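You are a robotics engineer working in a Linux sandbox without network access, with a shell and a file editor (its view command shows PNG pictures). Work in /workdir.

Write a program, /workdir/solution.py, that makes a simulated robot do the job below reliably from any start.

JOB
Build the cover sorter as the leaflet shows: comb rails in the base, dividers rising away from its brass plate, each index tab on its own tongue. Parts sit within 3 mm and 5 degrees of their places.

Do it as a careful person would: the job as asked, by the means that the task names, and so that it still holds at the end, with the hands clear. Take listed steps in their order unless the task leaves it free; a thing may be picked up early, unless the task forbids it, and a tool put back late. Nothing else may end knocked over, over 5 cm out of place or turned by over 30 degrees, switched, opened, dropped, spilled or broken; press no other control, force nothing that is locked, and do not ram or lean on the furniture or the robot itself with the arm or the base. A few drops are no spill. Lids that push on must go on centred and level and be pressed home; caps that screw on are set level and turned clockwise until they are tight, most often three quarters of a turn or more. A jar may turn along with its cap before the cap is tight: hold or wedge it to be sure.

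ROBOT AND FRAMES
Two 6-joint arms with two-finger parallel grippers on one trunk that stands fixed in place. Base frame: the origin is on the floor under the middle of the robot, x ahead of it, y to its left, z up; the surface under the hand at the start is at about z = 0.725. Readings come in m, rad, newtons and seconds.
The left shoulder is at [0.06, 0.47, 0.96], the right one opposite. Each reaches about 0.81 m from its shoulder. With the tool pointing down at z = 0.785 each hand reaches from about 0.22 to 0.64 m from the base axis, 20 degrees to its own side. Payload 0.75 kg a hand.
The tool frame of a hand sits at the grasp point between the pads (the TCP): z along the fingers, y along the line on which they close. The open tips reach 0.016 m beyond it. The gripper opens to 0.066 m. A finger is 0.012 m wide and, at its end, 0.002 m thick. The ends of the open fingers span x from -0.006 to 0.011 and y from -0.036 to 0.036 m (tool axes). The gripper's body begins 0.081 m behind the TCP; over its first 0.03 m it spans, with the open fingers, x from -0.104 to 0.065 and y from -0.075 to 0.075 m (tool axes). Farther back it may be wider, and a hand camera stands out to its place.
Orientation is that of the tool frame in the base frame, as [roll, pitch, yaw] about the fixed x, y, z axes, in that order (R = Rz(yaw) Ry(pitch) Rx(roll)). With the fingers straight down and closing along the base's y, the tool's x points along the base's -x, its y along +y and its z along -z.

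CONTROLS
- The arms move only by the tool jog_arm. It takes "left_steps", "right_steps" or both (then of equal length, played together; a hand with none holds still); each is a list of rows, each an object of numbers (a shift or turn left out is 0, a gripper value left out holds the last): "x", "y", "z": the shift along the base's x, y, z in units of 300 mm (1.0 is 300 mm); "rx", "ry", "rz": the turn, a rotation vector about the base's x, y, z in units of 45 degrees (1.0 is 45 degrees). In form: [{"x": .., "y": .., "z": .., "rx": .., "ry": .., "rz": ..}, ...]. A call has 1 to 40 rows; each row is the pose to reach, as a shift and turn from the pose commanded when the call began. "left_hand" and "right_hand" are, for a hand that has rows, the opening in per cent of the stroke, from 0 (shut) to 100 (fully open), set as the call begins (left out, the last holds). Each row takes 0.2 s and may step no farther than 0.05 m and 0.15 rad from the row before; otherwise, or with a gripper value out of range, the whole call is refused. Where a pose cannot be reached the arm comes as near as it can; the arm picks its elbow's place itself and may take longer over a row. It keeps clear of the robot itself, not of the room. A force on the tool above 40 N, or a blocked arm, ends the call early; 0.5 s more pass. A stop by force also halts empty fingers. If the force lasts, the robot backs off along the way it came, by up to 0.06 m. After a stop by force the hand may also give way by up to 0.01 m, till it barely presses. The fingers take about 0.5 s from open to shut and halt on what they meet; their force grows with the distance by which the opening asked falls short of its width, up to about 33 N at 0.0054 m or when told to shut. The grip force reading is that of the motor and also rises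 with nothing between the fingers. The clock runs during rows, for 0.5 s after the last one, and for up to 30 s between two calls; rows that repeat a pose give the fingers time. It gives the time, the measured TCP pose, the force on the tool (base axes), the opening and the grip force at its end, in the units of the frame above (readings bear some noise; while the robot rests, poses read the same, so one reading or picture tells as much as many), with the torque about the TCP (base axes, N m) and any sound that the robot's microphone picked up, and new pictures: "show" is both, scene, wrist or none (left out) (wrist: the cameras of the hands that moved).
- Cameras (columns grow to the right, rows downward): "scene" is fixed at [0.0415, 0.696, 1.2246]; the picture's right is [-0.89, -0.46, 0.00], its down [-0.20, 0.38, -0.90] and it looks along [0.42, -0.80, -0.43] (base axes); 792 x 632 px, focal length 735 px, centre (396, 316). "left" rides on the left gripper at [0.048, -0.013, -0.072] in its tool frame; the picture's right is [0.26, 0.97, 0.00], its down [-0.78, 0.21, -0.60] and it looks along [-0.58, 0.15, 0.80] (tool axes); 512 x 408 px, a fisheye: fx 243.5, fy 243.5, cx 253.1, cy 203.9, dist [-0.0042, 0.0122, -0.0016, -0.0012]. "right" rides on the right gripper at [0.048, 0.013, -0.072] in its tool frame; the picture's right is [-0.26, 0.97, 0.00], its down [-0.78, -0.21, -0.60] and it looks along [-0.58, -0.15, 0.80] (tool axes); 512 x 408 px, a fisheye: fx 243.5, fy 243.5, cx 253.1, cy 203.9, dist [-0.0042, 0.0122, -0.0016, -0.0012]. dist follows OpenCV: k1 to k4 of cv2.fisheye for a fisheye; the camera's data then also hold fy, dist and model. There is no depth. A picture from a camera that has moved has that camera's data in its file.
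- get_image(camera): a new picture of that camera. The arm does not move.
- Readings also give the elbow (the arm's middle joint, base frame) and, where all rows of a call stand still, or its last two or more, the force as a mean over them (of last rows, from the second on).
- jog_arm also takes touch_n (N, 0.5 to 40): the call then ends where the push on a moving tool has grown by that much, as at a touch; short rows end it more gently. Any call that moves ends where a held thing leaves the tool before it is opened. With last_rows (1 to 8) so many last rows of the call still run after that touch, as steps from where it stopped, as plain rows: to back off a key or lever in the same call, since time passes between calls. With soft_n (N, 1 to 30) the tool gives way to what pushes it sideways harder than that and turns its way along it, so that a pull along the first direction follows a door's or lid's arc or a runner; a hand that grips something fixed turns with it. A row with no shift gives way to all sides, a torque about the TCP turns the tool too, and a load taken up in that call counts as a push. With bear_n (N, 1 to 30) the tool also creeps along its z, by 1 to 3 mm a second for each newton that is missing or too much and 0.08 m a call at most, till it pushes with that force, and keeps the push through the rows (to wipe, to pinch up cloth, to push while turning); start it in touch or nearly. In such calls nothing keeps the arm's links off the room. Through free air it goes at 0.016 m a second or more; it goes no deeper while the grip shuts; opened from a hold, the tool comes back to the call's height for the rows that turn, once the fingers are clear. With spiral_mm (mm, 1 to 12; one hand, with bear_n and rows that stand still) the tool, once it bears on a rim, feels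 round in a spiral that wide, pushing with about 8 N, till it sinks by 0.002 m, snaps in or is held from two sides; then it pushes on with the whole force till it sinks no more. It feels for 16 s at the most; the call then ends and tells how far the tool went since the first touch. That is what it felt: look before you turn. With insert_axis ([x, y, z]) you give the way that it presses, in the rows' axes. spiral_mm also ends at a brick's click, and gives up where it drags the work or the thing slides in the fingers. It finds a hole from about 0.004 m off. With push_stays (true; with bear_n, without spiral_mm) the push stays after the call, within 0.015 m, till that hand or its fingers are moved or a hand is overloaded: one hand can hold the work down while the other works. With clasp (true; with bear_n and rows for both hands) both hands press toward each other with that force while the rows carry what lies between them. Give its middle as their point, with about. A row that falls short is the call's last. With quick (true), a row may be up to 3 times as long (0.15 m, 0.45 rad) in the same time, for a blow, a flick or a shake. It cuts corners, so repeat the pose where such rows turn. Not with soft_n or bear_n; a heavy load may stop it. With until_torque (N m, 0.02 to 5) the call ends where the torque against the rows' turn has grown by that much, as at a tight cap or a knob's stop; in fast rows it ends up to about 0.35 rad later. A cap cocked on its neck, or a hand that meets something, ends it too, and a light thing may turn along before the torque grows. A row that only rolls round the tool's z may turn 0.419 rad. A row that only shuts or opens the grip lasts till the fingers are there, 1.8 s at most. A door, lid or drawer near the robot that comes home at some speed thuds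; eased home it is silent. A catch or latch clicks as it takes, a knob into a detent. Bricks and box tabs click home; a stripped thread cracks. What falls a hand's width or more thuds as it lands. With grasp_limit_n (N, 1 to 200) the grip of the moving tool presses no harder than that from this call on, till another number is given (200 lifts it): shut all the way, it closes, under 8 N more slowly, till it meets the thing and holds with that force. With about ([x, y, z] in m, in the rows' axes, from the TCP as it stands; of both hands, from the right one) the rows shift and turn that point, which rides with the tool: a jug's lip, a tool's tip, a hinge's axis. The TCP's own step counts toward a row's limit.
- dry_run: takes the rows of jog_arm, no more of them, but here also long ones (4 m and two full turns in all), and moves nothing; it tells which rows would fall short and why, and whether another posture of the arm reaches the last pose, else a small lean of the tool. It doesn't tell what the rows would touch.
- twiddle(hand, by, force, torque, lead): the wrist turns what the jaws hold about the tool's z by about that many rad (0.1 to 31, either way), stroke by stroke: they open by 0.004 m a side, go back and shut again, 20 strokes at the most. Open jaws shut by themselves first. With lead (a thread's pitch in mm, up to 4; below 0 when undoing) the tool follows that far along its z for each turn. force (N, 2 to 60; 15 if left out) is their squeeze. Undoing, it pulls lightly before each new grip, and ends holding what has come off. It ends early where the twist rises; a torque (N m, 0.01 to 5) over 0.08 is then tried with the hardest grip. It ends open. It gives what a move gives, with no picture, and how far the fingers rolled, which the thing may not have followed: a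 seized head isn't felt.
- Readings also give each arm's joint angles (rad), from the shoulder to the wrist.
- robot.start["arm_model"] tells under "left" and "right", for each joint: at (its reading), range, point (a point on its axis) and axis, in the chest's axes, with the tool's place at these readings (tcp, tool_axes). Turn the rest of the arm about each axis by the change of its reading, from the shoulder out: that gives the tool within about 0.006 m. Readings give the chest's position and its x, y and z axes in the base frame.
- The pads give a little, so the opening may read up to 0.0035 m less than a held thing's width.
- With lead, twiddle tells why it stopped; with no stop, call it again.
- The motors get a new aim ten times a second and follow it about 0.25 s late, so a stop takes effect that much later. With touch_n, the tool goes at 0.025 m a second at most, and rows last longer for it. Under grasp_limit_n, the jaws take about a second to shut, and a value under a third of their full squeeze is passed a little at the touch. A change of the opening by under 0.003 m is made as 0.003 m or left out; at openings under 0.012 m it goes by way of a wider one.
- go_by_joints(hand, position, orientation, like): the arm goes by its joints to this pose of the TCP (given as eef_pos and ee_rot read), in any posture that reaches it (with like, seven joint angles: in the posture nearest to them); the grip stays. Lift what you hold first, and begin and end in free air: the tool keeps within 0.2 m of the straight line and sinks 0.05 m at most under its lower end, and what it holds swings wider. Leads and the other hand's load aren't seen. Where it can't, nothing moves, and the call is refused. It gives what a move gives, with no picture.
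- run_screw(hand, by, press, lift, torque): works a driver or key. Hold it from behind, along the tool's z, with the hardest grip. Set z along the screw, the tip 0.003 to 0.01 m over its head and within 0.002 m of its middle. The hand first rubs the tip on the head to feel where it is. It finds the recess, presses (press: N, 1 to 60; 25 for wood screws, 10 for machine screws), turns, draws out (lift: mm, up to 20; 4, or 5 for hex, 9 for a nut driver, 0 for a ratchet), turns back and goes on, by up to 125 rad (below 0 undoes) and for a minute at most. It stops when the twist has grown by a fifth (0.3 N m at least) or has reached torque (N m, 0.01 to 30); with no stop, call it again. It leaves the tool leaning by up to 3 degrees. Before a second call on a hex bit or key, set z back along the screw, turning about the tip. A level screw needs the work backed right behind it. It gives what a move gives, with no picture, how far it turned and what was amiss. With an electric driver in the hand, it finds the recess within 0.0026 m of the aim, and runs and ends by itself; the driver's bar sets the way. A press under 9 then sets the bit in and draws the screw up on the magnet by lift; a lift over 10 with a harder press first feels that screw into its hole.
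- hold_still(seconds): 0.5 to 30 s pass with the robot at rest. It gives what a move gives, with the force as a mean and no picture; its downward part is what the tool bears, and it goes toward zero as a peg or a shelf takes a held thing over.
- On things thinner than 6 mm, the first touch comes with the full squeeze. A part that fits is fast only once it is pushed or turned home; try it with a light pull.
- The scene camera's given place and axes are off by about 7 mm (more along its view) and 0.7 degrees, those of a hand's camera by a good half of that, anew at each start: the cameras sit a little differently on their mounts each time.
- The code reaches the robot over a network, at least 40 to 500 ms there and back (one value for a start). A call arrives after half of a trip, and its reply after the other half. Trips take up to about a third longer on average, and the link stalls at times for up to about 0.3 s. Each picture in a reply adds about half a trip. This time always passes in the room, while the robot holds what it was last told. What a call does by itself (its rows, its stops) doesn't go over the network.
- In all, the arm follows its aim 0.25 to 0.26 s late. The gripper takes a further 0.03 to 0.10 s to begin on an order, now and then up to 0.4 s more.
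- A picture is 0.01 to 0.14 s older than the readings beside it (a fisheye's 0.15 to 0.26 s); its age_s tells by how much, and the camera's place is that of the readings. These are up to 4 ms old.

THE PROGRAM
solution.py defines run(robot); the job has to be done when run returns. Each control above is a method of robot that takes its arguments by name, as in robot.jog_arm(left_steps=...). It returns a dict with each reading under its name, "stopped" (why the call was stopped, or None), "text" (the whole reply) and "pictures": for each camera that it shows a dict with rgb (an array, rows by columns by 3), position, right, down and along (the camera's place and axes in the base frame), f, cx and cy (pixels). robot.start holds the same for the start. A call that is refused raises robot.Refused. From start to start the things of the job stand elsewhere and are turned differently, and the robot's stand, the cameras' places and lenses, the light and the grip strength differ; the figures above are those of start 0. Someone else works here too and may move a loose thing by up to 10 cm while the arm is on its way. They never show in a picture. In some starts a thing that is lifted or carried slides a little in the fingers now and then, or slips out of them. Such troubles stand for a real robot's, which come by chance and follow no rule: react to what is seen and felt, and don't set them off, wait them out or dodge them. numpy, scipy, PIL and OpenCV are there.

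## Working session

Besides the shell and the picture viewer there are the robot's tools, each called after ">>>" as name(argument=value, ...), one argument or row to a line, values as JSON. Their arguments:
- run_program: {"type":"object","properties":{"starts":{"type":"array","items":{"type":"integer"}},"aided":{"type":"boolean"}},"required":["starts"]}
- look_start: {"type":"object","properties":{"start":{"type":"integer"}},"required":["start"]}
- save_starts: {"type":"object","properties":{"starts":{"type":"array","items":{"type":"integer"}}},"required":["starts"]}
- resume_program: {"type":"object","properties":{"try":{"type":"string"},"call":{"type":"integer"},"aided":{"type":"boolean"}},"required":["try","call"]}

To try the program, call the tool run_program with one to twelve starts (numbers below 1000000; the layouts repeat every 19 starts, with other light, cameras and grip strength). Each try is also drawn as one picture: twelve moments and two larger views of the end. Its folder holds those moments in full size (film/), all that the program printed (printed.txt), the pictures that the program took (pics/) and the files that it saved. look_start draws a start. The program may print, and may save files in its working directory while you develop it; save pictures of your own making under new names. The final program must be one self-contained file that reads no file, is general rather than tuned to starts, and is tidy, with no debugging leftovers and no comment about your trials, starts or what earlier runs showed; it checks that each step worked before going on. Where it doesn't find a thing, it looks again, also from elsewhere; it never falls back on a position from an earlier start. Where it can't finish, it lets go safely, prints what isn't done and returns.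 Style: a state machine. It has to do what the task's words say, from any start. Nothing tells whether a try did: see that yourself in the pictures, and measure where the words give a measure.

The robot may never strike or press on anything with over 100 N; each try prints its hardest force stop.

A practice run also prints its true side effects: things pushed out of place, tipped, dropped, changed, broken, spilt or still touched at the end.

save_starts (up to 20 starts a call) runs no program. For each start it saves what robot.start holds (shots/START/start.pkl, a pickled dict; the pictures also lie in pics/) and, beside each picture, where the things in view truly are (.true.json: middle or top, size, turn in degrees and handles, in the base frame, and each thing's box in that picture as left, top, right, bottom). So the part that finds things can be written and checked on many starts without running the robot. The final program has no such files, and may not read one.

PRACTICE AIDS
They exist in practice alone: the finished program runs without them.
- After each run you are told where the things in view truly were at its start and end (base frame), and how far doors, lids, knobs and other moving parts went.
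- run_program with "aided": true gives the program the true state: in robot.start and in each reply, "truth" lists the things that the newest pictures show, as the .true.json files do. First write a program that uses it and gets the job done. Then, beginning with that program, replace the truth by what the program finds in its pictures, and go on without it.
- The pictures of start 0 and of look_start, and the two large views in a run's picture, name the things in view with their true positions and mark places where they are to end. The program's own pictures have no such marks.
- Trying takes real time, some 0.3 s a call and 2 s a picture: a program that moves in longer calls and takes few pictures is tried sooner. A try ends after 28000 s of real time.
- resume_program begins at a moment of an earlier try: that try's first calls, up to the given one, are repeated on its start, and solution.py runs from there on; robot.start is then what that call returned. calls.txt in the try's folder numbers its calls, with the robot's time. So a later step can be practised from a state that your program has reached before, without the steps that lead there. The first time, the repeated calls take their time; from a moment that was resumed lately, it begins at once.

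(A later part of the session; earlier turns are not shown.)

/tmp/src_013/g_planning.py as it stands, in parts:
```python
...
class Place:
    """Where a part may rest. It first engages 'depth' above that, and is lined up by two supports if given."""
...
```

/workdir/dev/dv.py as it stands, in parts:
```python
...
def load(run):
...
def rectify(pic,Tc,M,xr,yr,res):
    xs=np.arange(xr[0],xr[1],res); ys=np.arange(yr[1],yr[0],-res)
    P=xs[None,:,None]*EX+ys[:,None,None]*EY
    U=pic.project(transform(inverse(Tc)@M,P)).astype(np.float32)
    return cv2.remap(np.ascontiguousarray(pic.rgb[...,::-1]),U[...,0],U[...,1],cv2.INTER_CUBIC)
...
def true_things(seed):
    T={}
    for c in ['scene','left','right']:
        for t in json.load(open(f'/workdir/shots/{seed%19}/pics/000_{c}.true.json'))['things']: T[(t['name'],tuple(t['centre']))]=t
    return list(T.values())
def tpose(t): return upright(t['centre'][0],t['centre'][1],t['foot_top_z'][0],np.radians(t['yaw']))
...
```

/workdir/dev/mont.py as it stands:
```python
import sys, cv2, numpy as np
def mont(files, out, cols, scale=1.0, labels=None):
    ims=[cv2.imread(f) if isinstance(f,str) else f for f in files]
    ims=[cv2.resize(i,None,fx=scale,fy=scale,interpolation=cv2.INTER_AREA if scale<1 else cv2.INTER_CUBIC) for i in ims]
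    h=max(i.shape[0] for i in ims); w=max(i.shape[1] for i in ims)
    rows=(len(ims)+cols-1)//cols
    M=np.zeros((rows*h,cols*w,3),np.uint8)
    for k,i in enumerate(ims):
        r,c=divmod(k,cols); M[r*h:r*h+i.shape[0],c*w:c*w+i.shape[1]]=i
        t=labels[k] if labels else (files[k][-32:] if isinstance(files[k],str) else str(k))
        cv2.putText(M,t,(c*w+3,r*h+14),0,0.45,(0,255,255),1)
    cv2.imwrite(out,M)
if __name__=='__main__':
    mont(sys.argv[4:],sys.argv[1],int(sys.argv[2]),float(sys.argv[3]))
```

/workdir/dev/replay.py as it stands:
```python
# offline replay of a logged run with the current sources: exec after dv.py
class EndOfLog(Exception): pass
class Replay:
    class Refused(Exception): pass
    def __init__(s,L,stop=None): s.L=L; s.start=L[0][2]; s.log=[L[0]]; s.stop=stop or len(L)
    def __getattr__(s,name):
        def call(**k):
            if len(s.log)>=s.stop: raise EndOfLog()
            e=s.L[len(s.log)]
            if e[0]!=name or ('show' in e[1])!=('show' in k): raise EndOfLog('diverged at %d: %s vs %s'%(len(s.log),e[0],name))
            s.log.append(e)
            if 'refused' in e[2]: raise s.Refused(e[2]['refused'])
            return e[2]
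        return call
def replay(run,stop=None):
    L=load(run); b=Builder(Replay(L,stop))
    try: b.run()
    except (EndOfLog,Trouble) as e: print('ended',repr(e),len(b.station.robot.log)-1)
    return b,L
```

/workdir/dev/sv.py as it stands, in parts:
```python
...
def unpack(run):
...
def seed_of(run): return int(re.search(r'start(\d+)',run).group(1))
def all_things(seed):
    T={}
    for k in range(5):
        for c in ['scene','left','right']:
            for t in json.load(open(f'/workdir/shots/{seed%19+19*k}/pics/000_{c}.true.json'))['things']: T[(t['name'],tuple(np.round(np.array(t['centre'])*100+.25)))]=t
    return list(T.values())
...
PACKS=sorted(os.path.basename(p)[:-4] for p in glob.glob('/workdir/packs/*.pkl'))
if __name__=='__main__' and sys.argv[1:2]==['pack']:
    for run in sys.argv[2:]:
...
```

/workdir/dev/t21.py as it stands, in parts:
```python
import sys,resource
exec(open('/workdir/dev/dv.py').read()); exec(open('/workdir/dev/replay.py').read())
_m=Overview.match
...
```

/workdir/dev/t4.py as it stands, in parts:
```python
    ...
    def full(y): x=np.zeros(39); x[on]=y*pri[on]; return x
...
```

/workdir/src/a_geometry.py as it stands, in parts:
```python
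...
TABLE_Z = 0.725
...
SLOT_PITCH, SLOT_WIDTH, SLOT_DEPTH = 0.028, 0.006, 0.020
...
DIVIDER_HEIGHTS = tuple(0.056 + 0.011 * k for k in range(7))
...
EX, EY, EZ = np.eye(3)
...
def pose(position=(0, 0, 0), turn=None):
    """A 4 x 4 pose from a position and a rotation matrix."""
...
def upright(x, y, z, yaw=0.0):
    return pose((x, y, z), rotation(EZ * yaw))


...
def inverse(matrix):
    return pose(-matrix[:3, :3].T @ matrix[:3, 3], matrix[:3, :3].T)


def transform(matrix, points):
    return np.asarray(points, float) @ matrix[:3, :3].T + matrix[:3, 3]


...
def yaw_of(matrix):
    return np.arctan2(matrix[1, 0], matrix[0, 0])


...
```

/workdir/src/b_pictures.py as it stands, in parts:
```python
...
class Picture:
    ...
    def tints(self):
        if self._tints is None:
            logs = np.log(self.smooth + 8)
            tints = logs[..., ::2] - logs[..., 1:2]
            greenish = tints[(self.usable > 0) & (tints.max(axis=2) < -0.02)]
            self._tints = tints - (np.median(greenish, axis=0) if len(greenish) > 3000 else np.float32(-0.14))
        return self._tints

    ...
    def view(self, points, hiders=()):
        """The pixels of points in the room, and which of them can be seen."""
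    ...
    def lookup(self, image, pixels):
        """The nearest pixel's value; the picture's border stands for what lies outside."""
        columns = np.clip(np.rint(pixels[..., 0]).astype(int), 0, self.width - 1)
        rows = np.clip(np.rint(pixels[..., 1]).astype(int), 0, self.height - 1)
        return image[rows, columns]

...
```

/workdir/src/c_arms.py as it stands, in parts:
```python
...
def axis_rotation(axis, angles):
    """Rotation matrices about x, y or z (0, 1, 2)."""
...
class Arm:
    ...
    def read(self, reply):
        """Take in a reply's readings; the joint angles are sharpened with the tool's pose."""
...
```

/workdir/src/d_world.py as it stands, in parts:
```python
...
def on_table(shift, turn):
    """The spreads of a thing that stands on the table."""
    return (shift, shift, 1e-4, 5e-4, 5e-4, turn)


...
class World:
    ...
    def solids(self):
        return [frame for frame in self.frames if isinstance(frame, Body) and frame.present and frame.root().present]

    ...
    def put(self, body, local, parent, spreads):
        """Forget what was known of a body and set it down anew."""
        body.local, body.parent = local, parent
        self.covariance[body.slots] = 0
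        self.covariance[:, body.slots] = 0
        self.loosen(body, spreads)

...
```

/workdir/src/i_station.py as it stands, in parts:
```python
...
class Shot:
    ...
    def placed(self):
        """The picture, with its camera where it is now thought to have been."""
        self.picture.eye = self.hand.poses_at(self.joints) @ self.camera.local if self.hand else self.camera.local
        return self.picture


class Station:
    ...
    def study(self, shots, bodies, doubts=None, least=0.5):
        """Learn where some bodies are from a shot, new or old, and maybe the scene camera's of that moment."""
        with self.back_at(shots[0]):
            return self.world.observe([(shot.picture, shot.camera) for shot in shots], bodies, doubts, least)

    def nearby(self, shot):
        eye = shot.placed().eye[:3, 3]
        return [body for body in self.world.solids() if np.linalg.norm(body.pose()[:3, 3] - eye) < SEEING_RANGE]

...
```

View /tmp/a.png

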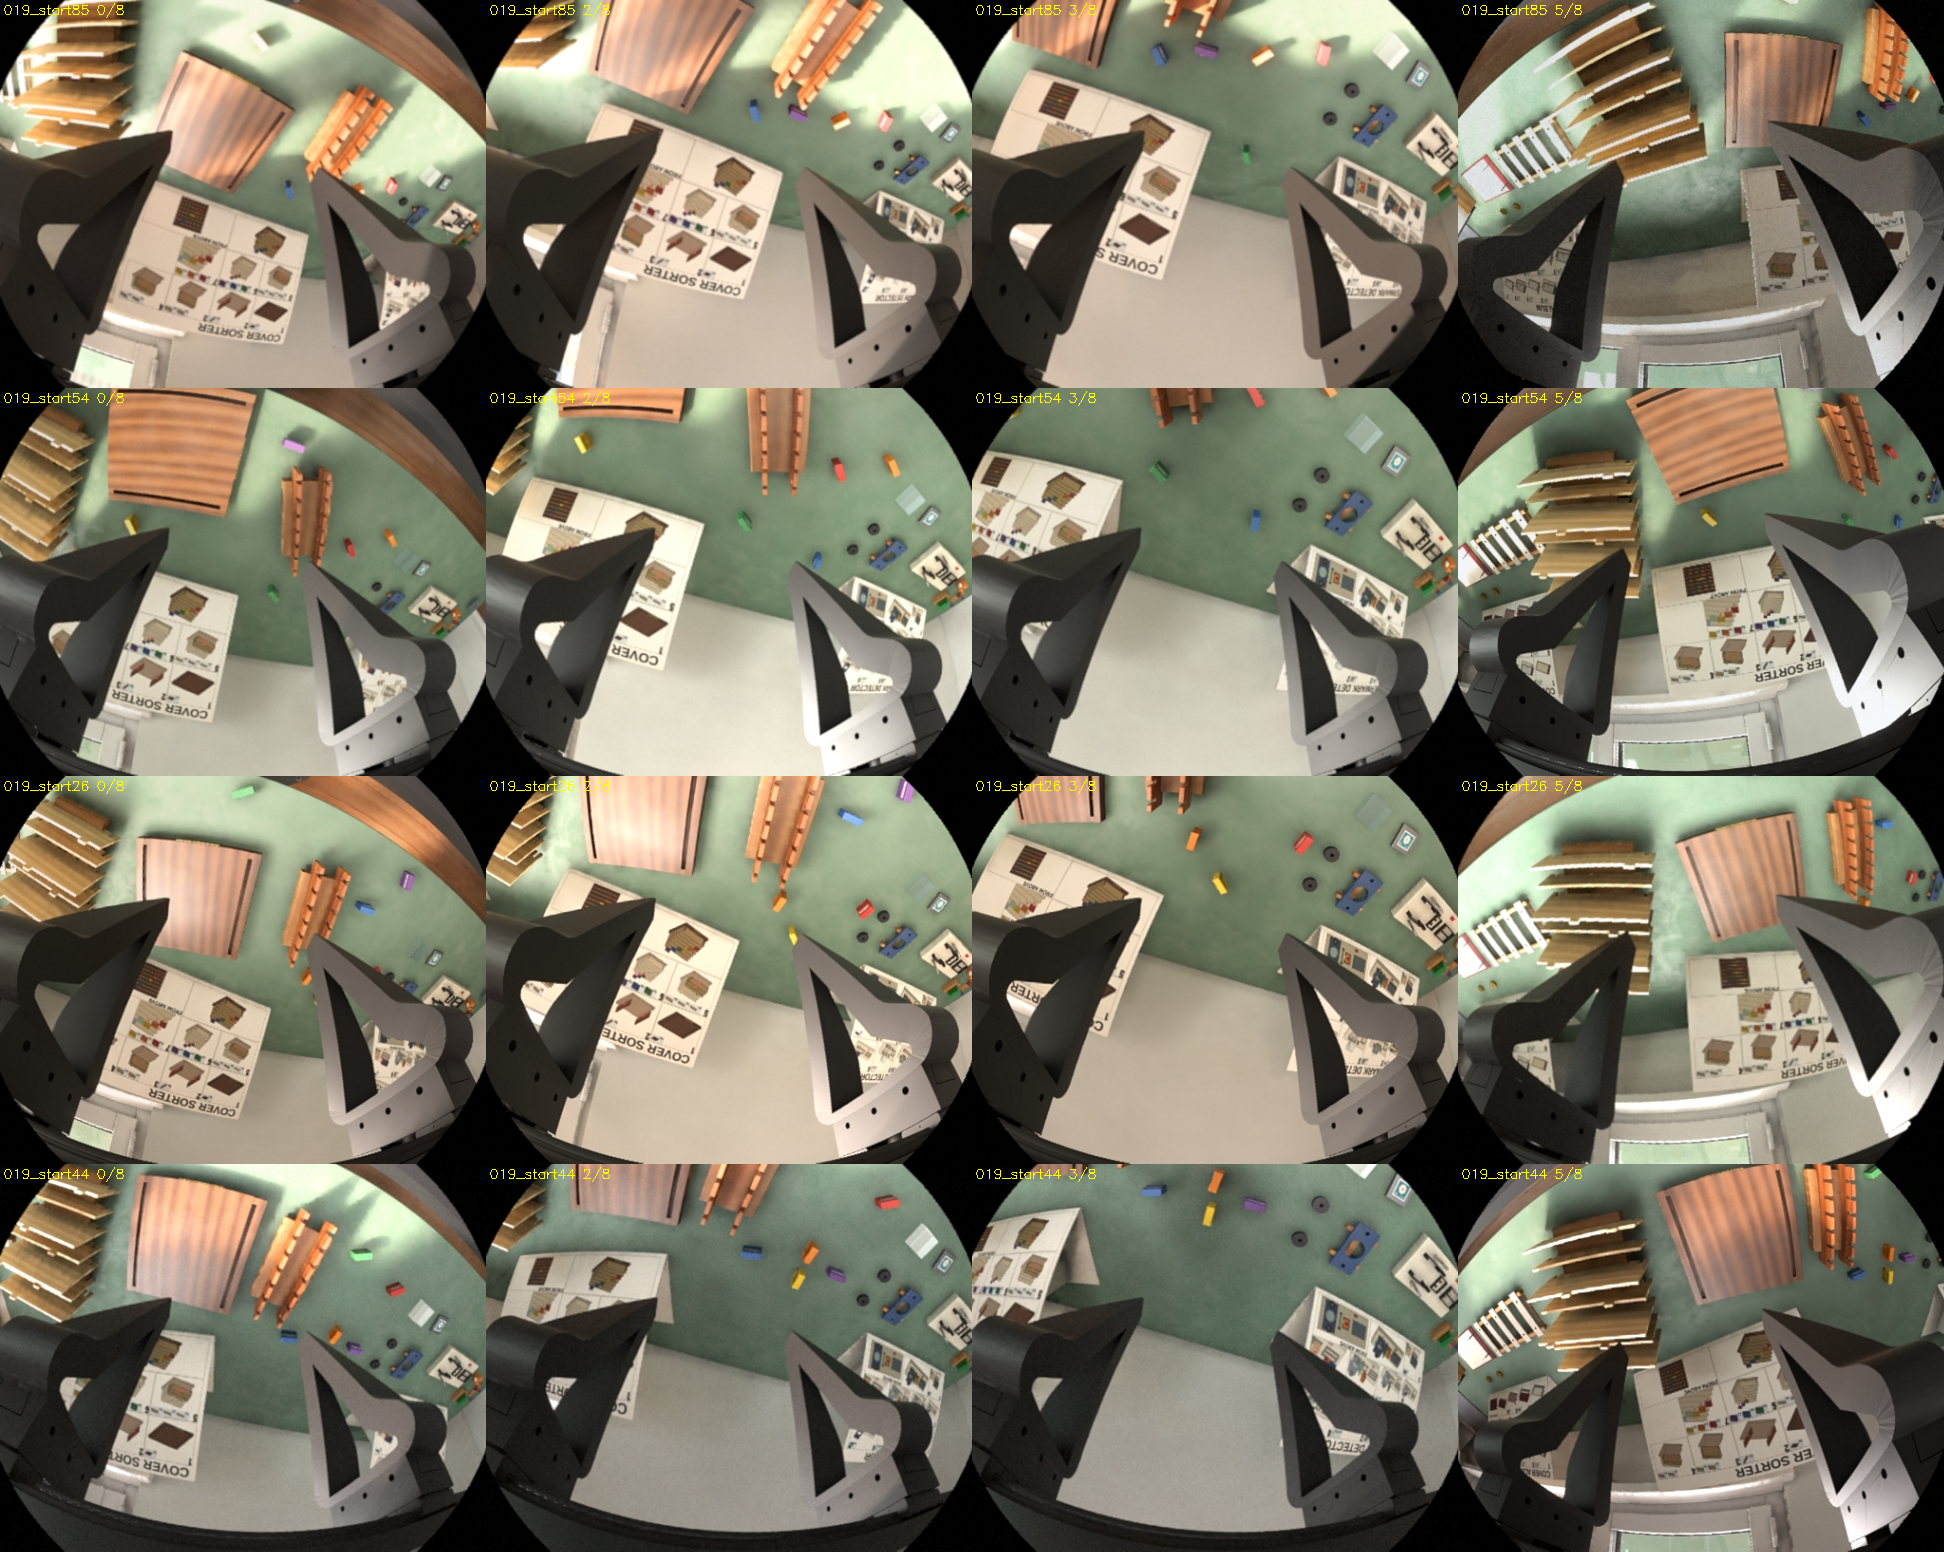

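```bash
cd /workdir && export OMP_NUM_THREADS=1 && cat > dev/c1.py <<'E'
exec(open('/workdir/dev/sv.py').read())
def truth_kit(run):
    st,kit,sc=unpack(run); seed=seed_of(run); T=all_things(seed); T1=true_things(seed); w=st.world
    w.put(kit.base,tpose([t for t in T if 'base' in t['name']][0]),None,on_table(.0005,.006)); kit.base.present=True
    for rack,key in((kit.rail_rack,'rail'),(kit.divider_rack,'divider')):
        R=[tpose(t) for t in T1 if key in t['name']]; c=np.mean([d[:3,3] for d in R],0)
        w.put(rack,upright(c[0],c[1],TABLE_Z,yaw_of(R[0])),None,on_table(.0005,.006)); rack.present=True
    for tab in kit.tabs:
        w.put(tab.body,tpose([t for t in T if t['name'].startswith(tab.colour)][0]),None,on_table(.0005,.006)); tab.body.present=True; tab.place=Place(None,tab.body.pose())
    for _ in range(2):
        for shot in sc.shots: st.study([shot],st.nearby(shot))
    return st,kit,sc
if __name__=='__main__':
  out=[]
  for run in PACKS[int(sys.argv[1])::2]:
    st,kit,sc=truth_kit(run); S=st.world.solids()
    for n,shot in enumerate(sc.shots):
        p=shot.placed(); logs=np.log(p.smooth+8); raw=logs[...,::2]-logs[...,1:2]; ref=(raw-p.tints())[0,0]
        def add(name,face,body,pts,normal=None):
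            P=transform(body.pose(),pts); u,seen=p.view(P,S); d=p.eye[:3,3]-P[0]
            if np.linalg.norm(d)>0.5: return
            if normal is not None and (body.pose()[:3,:3]@normal)@d/np.linalg.norm(d)<0.3: return
            if seen.sum()>=max(1,len(pts)//2): out.append((run,n,name,face,np.median(p.lookup(p.smooth,u[seen]),0),ref))
        for tab in kit.tabs:
            add(tab.colour,'top',tab.body,[(x,0,.026) for x in(-.01,-.005,0,.005,.01)],EZ)
            for s in(-1,1):
                add(tab.colour,'face',tab.body,[(x,s*.006,.008) for x in(-.01,-.005,0,.005,.01)],s*EY)
                add(tab.colour,'end',tab.body,[(s*.016,0,z) for z in(.009,.013,.017)],s*EX)
                add('table','top',tab.body,[(0,s*.025,0)],EZ)
        for x in(-.07,0,.07):
            for y in(-.08,0,.08): add('walnut','top',kit.base,[(x+dx,y,.02) for dx in(-.005,0,.005)])
        for r in kit.rails:
            for x in (np.arange(6)-2.5)*SLOT_PITCH: add('cherry','top',r.body,[(x,0,.048)])
        for k,r in enumerate(kit.dividers):
            for x in (-.056,0,.056): add('plywood','top',r.body,[(x,0,DIVIDER_HEIGHTS[k])])
  pickle.dump(out,open(f'/tmp/c1_{sys.argv[1]}.pkl','wb'))
E
time (python dev/c1.py 0 & python dev/c1.py 1; wait); cat dev/plot.py | head -30; python -c "import matplotlib" 
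```

```text
import numpy as np, cv2
def plot(series,size=(500,260),title='',x=None):
    im=np.full((size[1],size[0],3),255,np.uint8); A=np.concatenate([np.asarray(s,float) for s in series]); lo,hi=np.nanmin(A),np.nanmax(A); hi+=1e-9
    cols=[(0,0,220),(220,0,0),(0,150,0),(200,0,200),(0,160,200),(80,80,80)]
    st=10**np.floor(np.log10(hi-lo)); st=st/2 if (hi-lo)/st<3 else st
    Y=lambda v:size[1]-8-(v-lo)/(hi-lo)*(size[1]-26)
    for g in np.arange(np.ceil(lo/st)*st,hi,st):
        cv2.line(im,(30,int(Y(g))),(size[0],int(Y(g))),(220,220,220),1); cv2.putText(im,'%g'%round(g,6),(0,int(Y(g))+4),0,.35,(0,0,0),1)
    for s,c in zip(series,cols):
        xs=np.arange(len(s)) if x is None else np.asarray(x,float); xs=35+(xs-xs.min())/(np.ptp(xs)+1e-9)*(size[0]-40)
        P=np.c_[xs,Y(np.asarray(s,float))]
        if x is None: cv2.polylines(im,[np.rint(P*8).astype(np.int32)],False,c,1,cv2.LINE_AA,3)
        for p in P: cv2.circle(im,tuple(np.rint(p).astype(int)),2 if x is not None else 1,c,-1)
    cv2.putText(im,title,(60,12),0,.45,(0,0,0),1); return im
real	1m27.417s
user	2m47.406s
sys	0m1.109s
Traceback (most recent call last):
  File "<string>", line 1, in <module>
    import matplotlib
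ModuleNotFoundError: No module named 'matplotlib'
```

```bash
cd /workdir && cat > dev/c2.py <<'E'
import pickle,numpy as np,cv2
D=pickle.load(open('/tmp/c1_0.pkl','rb'))+pickle.load(open('/tmp/c1_1.pkl','rb'))
COL={'red':(0,0,255),'orange':(0,140,255),'yellow':(0,200,200),'green':(0,160,0),'blue':(255,80,0),'purple':(200,0,160),'table':(120,120,120),'walnut':(30,50,90),'cherry':(130,130,255),'plywood':(200,200,0)}
def scatter(f,sel,title,xr=(-.7,1.6),yr=(-1.7,1.0),S=(640,640)):
    im=np.full((S[1],S[0],3),255,np.uint8); X=lambda p:(int((p[0]-xr[0])/(xr[1]-xr[0])*S[0]),int((yr[1]-p[1])/(yr[1]-yr[0])*S[1]))
    for g in np.arange(-2,2.1,.5):
        cv2.line(im,X((g,yr[0])),X((g,yr[1])),(220,220,220) if g else (150,150,150)); cv2.line(im,X((xr[0],g)),X((xr[1],g)),(220,220,220) if g else (150,150,150))
    for d in D:
        if sel(d): cv2.circle(im,X(f(d)),1,COL[d[2]],-1)
    cv2.putText(im,title,(5,15),0,.5,(0,0,0),1); return im
def tint(d):
    l=np.log(d[4]+8); return l[::2]-l[1]-d[5]
if __name__=='__main__':
    top=lambda d:d[3]=='top'
    ims=[scatter(tint,lambda d:top(d) and d[4].max()<190,'top <190'),scatter(tint,lambda d:top(d) and 190<=d[4].max()<240,'top 190-240'),scatter(tint,lambda d:top(d) and d[4].max()>=240,'top >240'),
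    scatter(tint,lambda d:d[3]=='face' and d[4].max()<235,'face'),scatter(tint,lambda d:d[3]=='end' and d[4].max()<235,'end'),scatter(tint,lambda d:not top(d) and d[4].max()>=235,'sides bright')]
    cv2.imwrite('/tmp/a.png',np.vstack([np.hstack(ims[:3]),np.hstack(ims[3:])]))
    R=np.array([d[5] for d in D]); print(len(D),np.percentile(R,[0,5,50,95,100],axis=0))
E
python dev/c2.py
```

```text
8216 [[-0.28653193 -0.22154808]
 [-0.18676353 -0.19806337]
 [-0.14051151 -0.14968824]
 [-0.08779621 -0.0787158 ]
 [-0.06107306 -0.04402351]]
```

View /tmp/a.png

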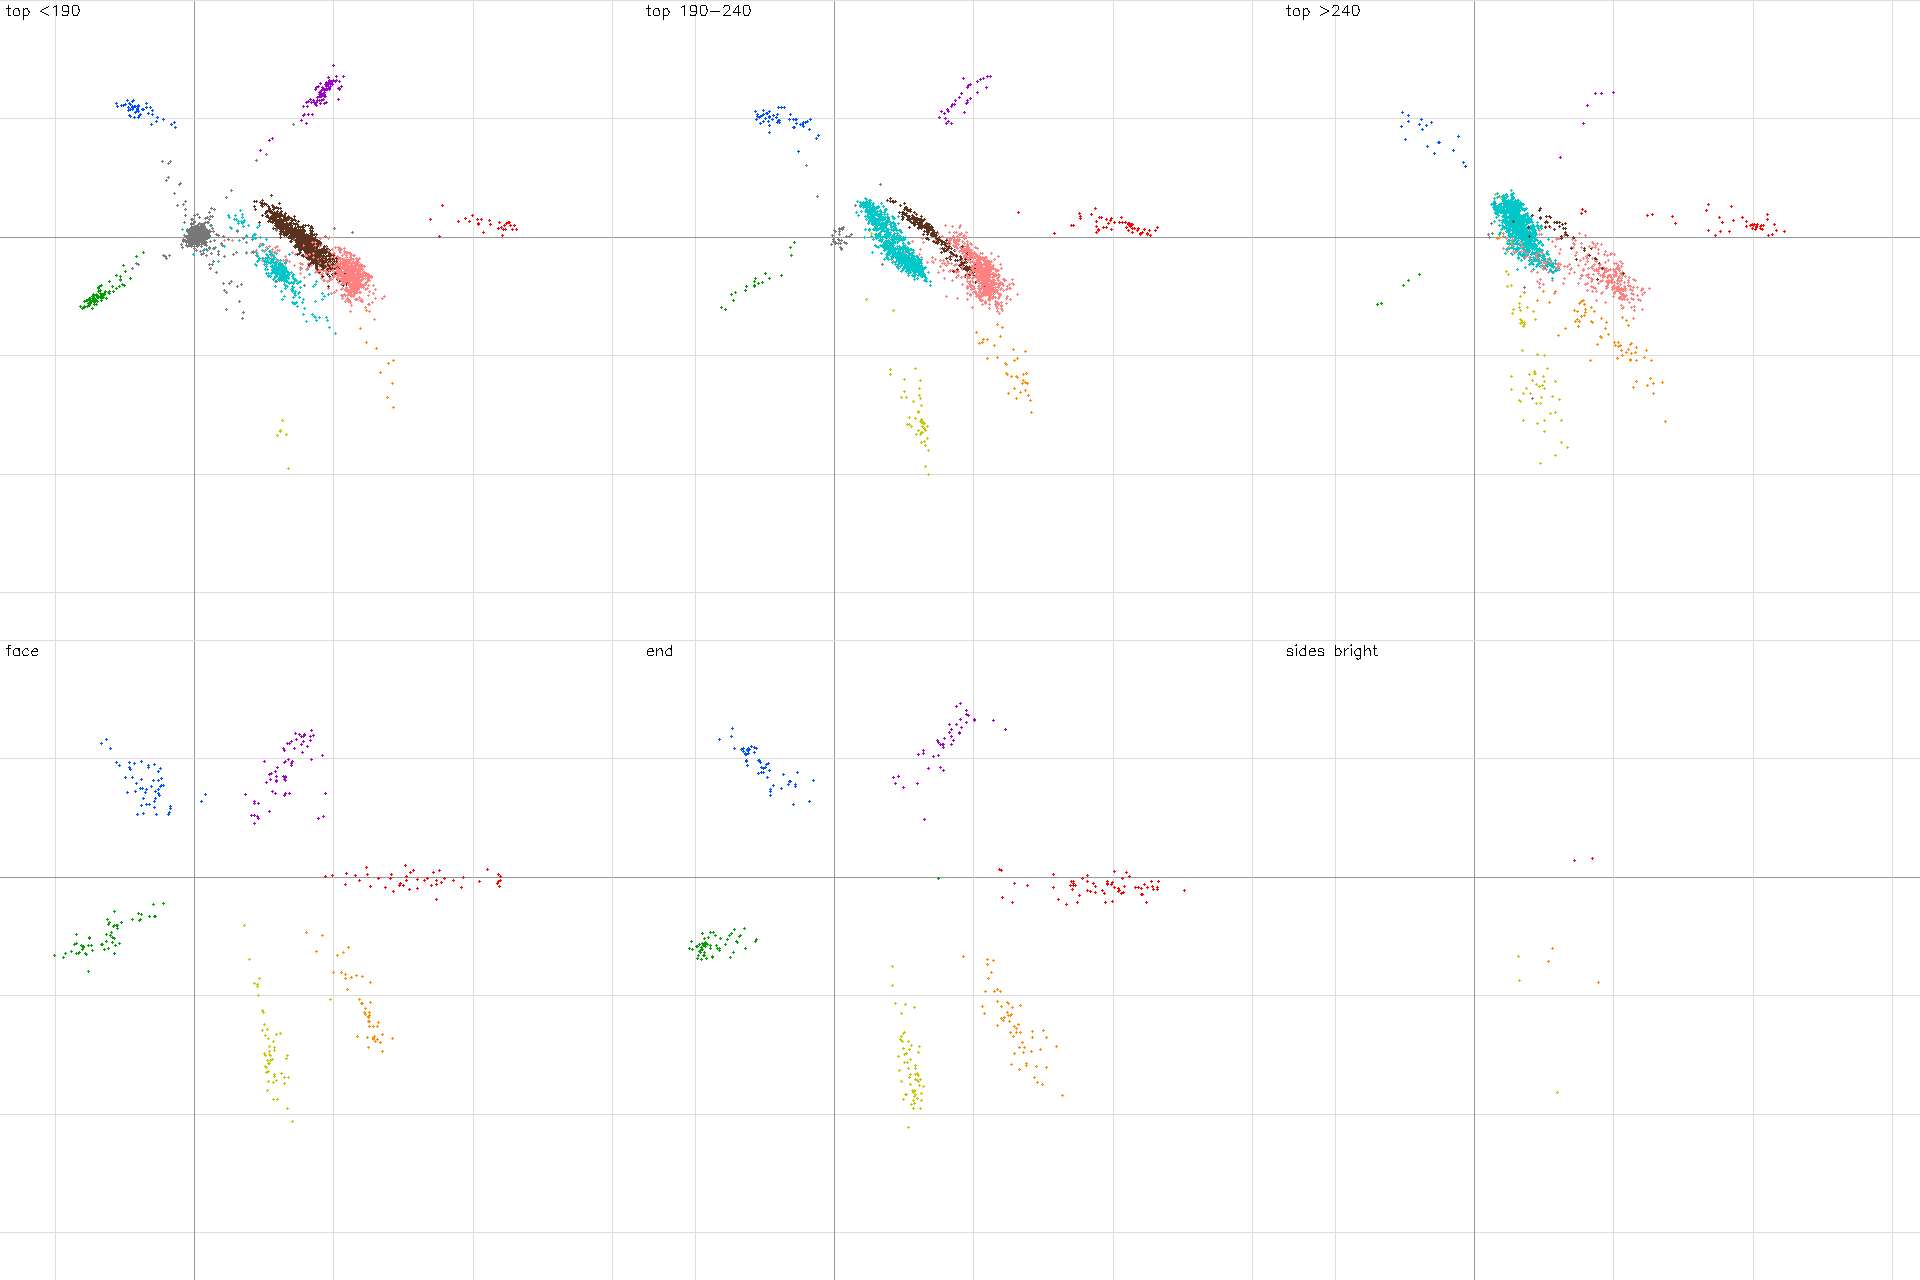

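```bash
cd /workdir && grep -h -B12 -A3 "slipped" runs/014_start24/trace.txt runs/014_start31/trace.txt | cut -c1-170; cat dev/slips.py; grep -i "slip\|left the tool" runs/01[34]*/printed.txt
```

```text
572 1324       fit base:94/674+s91/452 railR:s96/173 drack:97/38 rail:s94/53 rail:92/26 d1:93/40 d2:98/58 d3:100/82+s96/31 d4:98/92+s95/49 d5:96/57+s99/63 d6:99/101+s99/7
572 1324    look ->  [-0.5 -0.5 -0.6 -0.6] yaw 4.7 sd [0.4 0.1 0.3 2.9 5.9 3.2] ERR[-2.3 -0.3 -0.2]
572 1324 SEAT -> RELEASE 
576 1332       fit base:s68/103 railR:s96/173 drack:98/55 rail:s95/56 rail:97/43 d1:100/53 d2:98/60 d3:96/66+s93/38 d4:98/104+s97/51 d5:84/80+s98/65 d6:94/98+s96/77 d7:98
576 1332 RELEASE -> CHOOSE rest [-0.3 -0.3 -0.3] [8.3 -4.0 13.0] ERR[1.6 0.4 0.2]
576 1332 CHOOSE -> APPROACH purple tab left grip 173 cost 3.0 home False goal [380.7 67.2 823.3] 93
578 1344       fit base:82/97+s81/22 railR:s93/115 drack:s80/15 d7:s100/9 red:s92/51 orange:s80/51 yellow:91/32+s88/45 purple:95/67+s93/33
580 1348       fit base:69/62+s76/17 railR:s95/111 drack:s84/25 red:s92/51 orange:s82/51 yellow:s91/46 purple:90/83+s86/22
581 1351 APPROACH -> GRASP tool off [-0.1 -0.7 -0.1] [1.6 1.3 -0.2] w 46.2
582 1353 GRASP -> LIFT tool off [0.6 -0.0 -0.2] [-0.0 5.5 -0.0] w 31.0
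584 1356       fit base:81/43+s80/15 railR:s96/107 drack:s90/32 red:s92/51 orange:s80/51 yellow:s89/46 purple:98/52
584 1356 LIFT -> CARRY tool off [0.6 -0.3 -1.9] [-1.5 -24.5 1.3] w 31.0
585 1360 CARRY TROUBLE Trouble('the purple tab has slipped out of the fingers')
587 1363 RECOVER -> SURVEY 
605 1405       fit base:88/71
605 1405       fit base:97/80
--
387 916    steady [-0.0 -0.0 1.7] got [-0.0 -0.3 0.4 0.7] rot [-2.4 -1.3 0.5]
388 917    steady [-0.0 -0.0 -2.0] got [0.4 0.4 0.4 0.3] rot [1.9 0.5 -0.0]
389 918       fit base:96/343+s85/619 railR:s94/129 drack:s94/37 rail:100/10+s87/95 rail:100/10+s80/31 d1:s91/12 d3:95/160+s97/57 d4:96/95+s93/64 d5:s96/72 d6:s90/54 d7:s
389 918    look ->  [0.1 -0.8 -0.0 0.4] yaw 2.0 sd [0.8 0.1 0.5 1.8 7.5 1.6] ERR[0.9 -0.2 0.7]
389 918 SEAT -> RELEASE 
393 927       fit base:98/51+s74/186 railR:s93/129 drack:100/17+s96/56 rail:92/14+s84/95 rail:100/11+s75/32 d1:s70/20 d3:99/112+s98/66 d4:91/128+s95/75 d5:92/85+s96/89 d6
393 927 RELEASE -> CHOOSE rest [-0.1 -0.5 0.1] [1.5 0.0 -0.2] ERR[0.4 -0.3 0.6]
393 927 CHOOSE -> APPROACH divider 1 right grip 143 cost 1.0 home True goal [294.8 87.3 744.9] -95
395 935       fit drack:87/262+s92/162 base:s74/185 rail:s85/95 rail:s78/33 d2:s99/104 d3:s98/86 d4:s100/88 d5:s96/91 d6:s92/74 d7:s90/62 blue:s88/21 d1:83/160+s86/66
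397 939       fit drack:81/269+s91/148 base:s74/185 rail:s85/95 rail:s78/32 d2:s99/105 d3:s98/86 d4:s100/88 d5:s96/91 d6:s92/74 d7:s88/62 blue:s88/21 d1:73/164+s84/52
399 944 APPROACH -> GRASP tool off [-0.2 -0.4 0.0] [3.0 1.0 1.5] w 19.1
400 946 GRASP -> LIFT tool off [-0.4 -0.0 -0.0] [0.1 -1.0 0.0] w 3.9
401 948 LIFT TROUBLE Trouble('the divider 1 has slipped out of the fingers')
403 951 RECOVER -> SURVEY 
422 1002       fit base:78/47
422 1002       fit base:86/80
# per hold: truth centre of the held thing in the (read) tool frame at each picture; prints jumps
exec(open("/workdir/dev/dv.py").read())
from scipy.spatial.transform import Rotation as Ro
for d in sys.argv[2:]:
    L=load(d.split("/")[-1]); last={}; out=[]; holds=0
    for n,(a,k,r) in enumerate(L):
        if 'refused' in r: continue
        for h in('left','right'):
            if r[h+'_grip_force']<15 or r[h+'_grip_width']<0.002:
                if h in last and r[h+'_grip_width']<0.002: out.append(f'{n} {h} EMPTY t={r["clock"]:.0f}')
                last.pop(h,None); continue
            if not r.get('pictures') or not r.get('truth'): continue
            p=np.array(r[h+'_eef_pos']); R=Ro.from_euler('xyz',r[h+'_ee_rot']).as_matrix()
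            w=r[h+'_grip_width']; kind='divider' if w<0.0047 else 'rail' if w<0.007 else 'tab' if (w<0.0122 or w>0.025) else None
            if kind is None: continue
            c=[t for t in r['truth'] if kind in t['name'] and 'rack' not in t['name']]
            if not c: continue
            t=min(c,key=lambda t:abs(((np.array(t['centre'])-p)@R)[1])*3+np.linalg.norm(np.array(t['centre'])-p))
            v=(np.array(t['centre'])-p)@R*1000
            if np.linalg.norm(v)>120: continue
            if h not in last: holds+=1
            elif abs(v-last[h])[[0,2]].max()>float(sys.argv[1]): out.append(f'{n} {h} {t["name"]} d={np.round(v-last[h],1)} tilt {t["tilt"]} t={r["clock"]:.0f}')
            last[h]=v
    print(d,'holds',holds); print('\n'.join('   '+o for o in out))
runs/014_start24/printed.txt:carry: the purple tab has slipped out of the fingers
runs/014_start31/printed.txt:lift: the divider 1 has slipped out of the fingers
```

```bash
cd /workdir && export OMP_NUM_THREADS=1 && python - <<'E'
exec(open('/workdir/dev/dv.py').read())
for run,a,b in(('014_start24',581,588),('014_start31',399,404)):
    L=load(run)
    for n in range(a,b):
        k,r=L[n][1],L[n][2]; h='left' if 'left_steps' in k else 'right'
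        print(n,len(k.get(h+'_steps',[])),r['clock'],np.round(r[h+'_eef_pos'],3),r[h+'_grip_width'],r[h+'_grip_force'],r['stopped'],[l for l in r['text'].split('\n') if 'sound' in l or 'hear' in l])
    del L
E
python dev/slips.py 2.5 runs/014_start{19,20,22,24,28,31} | cut -c1-110
```

```text
581 7 1351.2 [0.602 0.164 0.749] 0.0462 0.0 None []
582 4 1352.9 [0.601 0.164 0.749] 0.031 33.4 None []
583 6 1355.0 [0.598 0.166 0.768] 0.031 33.1 None []
584 1 1356.1 [0.598 0.166 0.768] 0.031 33.7 None []
585 24 1359.5 [0.59  0.162 0.872] 0.0 22.1 stopped in row 6 (left hand): the held thing left the tool; the commanded pose is now the measured one []
586 4 1361.5 [0.59  0.162 0.872] 0.0081 0.0 None []
587 3 1362.9 [0.581 0.168 0.907] 0.0081 0.1 None []
399 6 943.8 [ 0.345 -0.271  0.787] 0.0191 0.0 None []
400 4 945.5 [ 0.345 -0.271  0.787] 0.0039 23.8 None []
401 9 948.1 [ 0.345 -0.271  0.824] 0.0 18.3 stopped in row 9 (right hand): the held thing left the tool; the commanded pose is now the measured one []
402 4 949.8 [ 0.345 -0.272  0.824] 0.0082 0.1 None []
403 3 951.3 [ 0.34  -0.277  0.862] 0.0082 0.0 None []Traceback (most recent call last):
  File "/workdir/dev/slips.py", line 9, in <module>
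    if r[h+'_grip_force']<15 or r[h+'_grip_width']<0.002:
       ~^^^^^^^^^^^^^^^^^
KeyError: 'left_grip_force'
```

```bash
cd /workdir && export OMP_NUM_THREADS=1 && grep -h "CHOOSE" runs/014_*/trace.txt runs/013_start{4,11}/trace.txt | grep "tab" | grep False | cut -c1-120; python - <<'E'
exec(open('/workdir/dev/dv.py').read()); exec(open('/workdir/dev/replay.py').read())
ims=[];lab=[]
_look=Station.look
def look(s,hand,needed=None):
    shot=_look(s,hand,needed); p=shot.placed()
    for b in s.world.solids():
        if 'tab' in b.name:
            e=transform(inverse(b.pose()),p.eye[:3,3])-(0,0,.013); d=np.linalg.norm(e)
            if d<0.14 and abs(e[1])/d>0.6 and b.parent is not hand:
                M=b.pose()@pose((0,np.sign(e[1])*.006,0),axis_rotation(0,np.pi/2))
                if p.view(transform(M,[(-.016,0,0),(.016,0,0),(0,.026,0)]),s.world.solids())[1].all():
                    im=rectify(p,p.eye,M,(-.02,.02),(-.004,.03),.0002); ims.append(im); lab.append('%s %.2f'%(b.name,d))
    return shot
Station.look=look
b,L=replay('014_start19')
mont(ims[:40],'/tmp/a.png',8,1.0,lab)
E
```

```text
25 58 CHOOSE -> APPROACH purple tab left grip 109 cost 1.2 home False goal [375.0 375.0 725.0] 0
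27 97 CHOOSE -> APPROACH red tab left grip 106 cost 0.1 home False goal [420.0 345.0 725.0] 0
576 1332 CHOOSE -> APPROACH purple tab left grip 173 cost 3.0 home False goal [380.7 67.2 823.3] 93
606 1405 CHOOSE -> APPROACH purple tab left grip 173 cost 2.9 home False goal [380.6 67.0 823.3] 93
21 48 CHOOSE -> APPROACH yellow tab left grip 106 cost 0.1 home False goal [420.0 375.0 725.0] 0
26 71 CHOOSE -> APPROACH purple tab left grip 35 cost 0.1 home False goal [420.0 465.0 725.0] 180
427 828 CHOOSE -> APPROACH green tab left grip 35 cost 1.6 home False goal [370.2 -5.5 811.6] -97
478 942 CHOOSE -> APPROACH blue tab left grip 41 cost 2.7 home False goal [394.4 -36.9 823.3] -97
536 1074 CHOOSE -> APPROACH purple tab left grip 106 cost 1.6 home False goal [370.0 -6.6 812.4] 83
```

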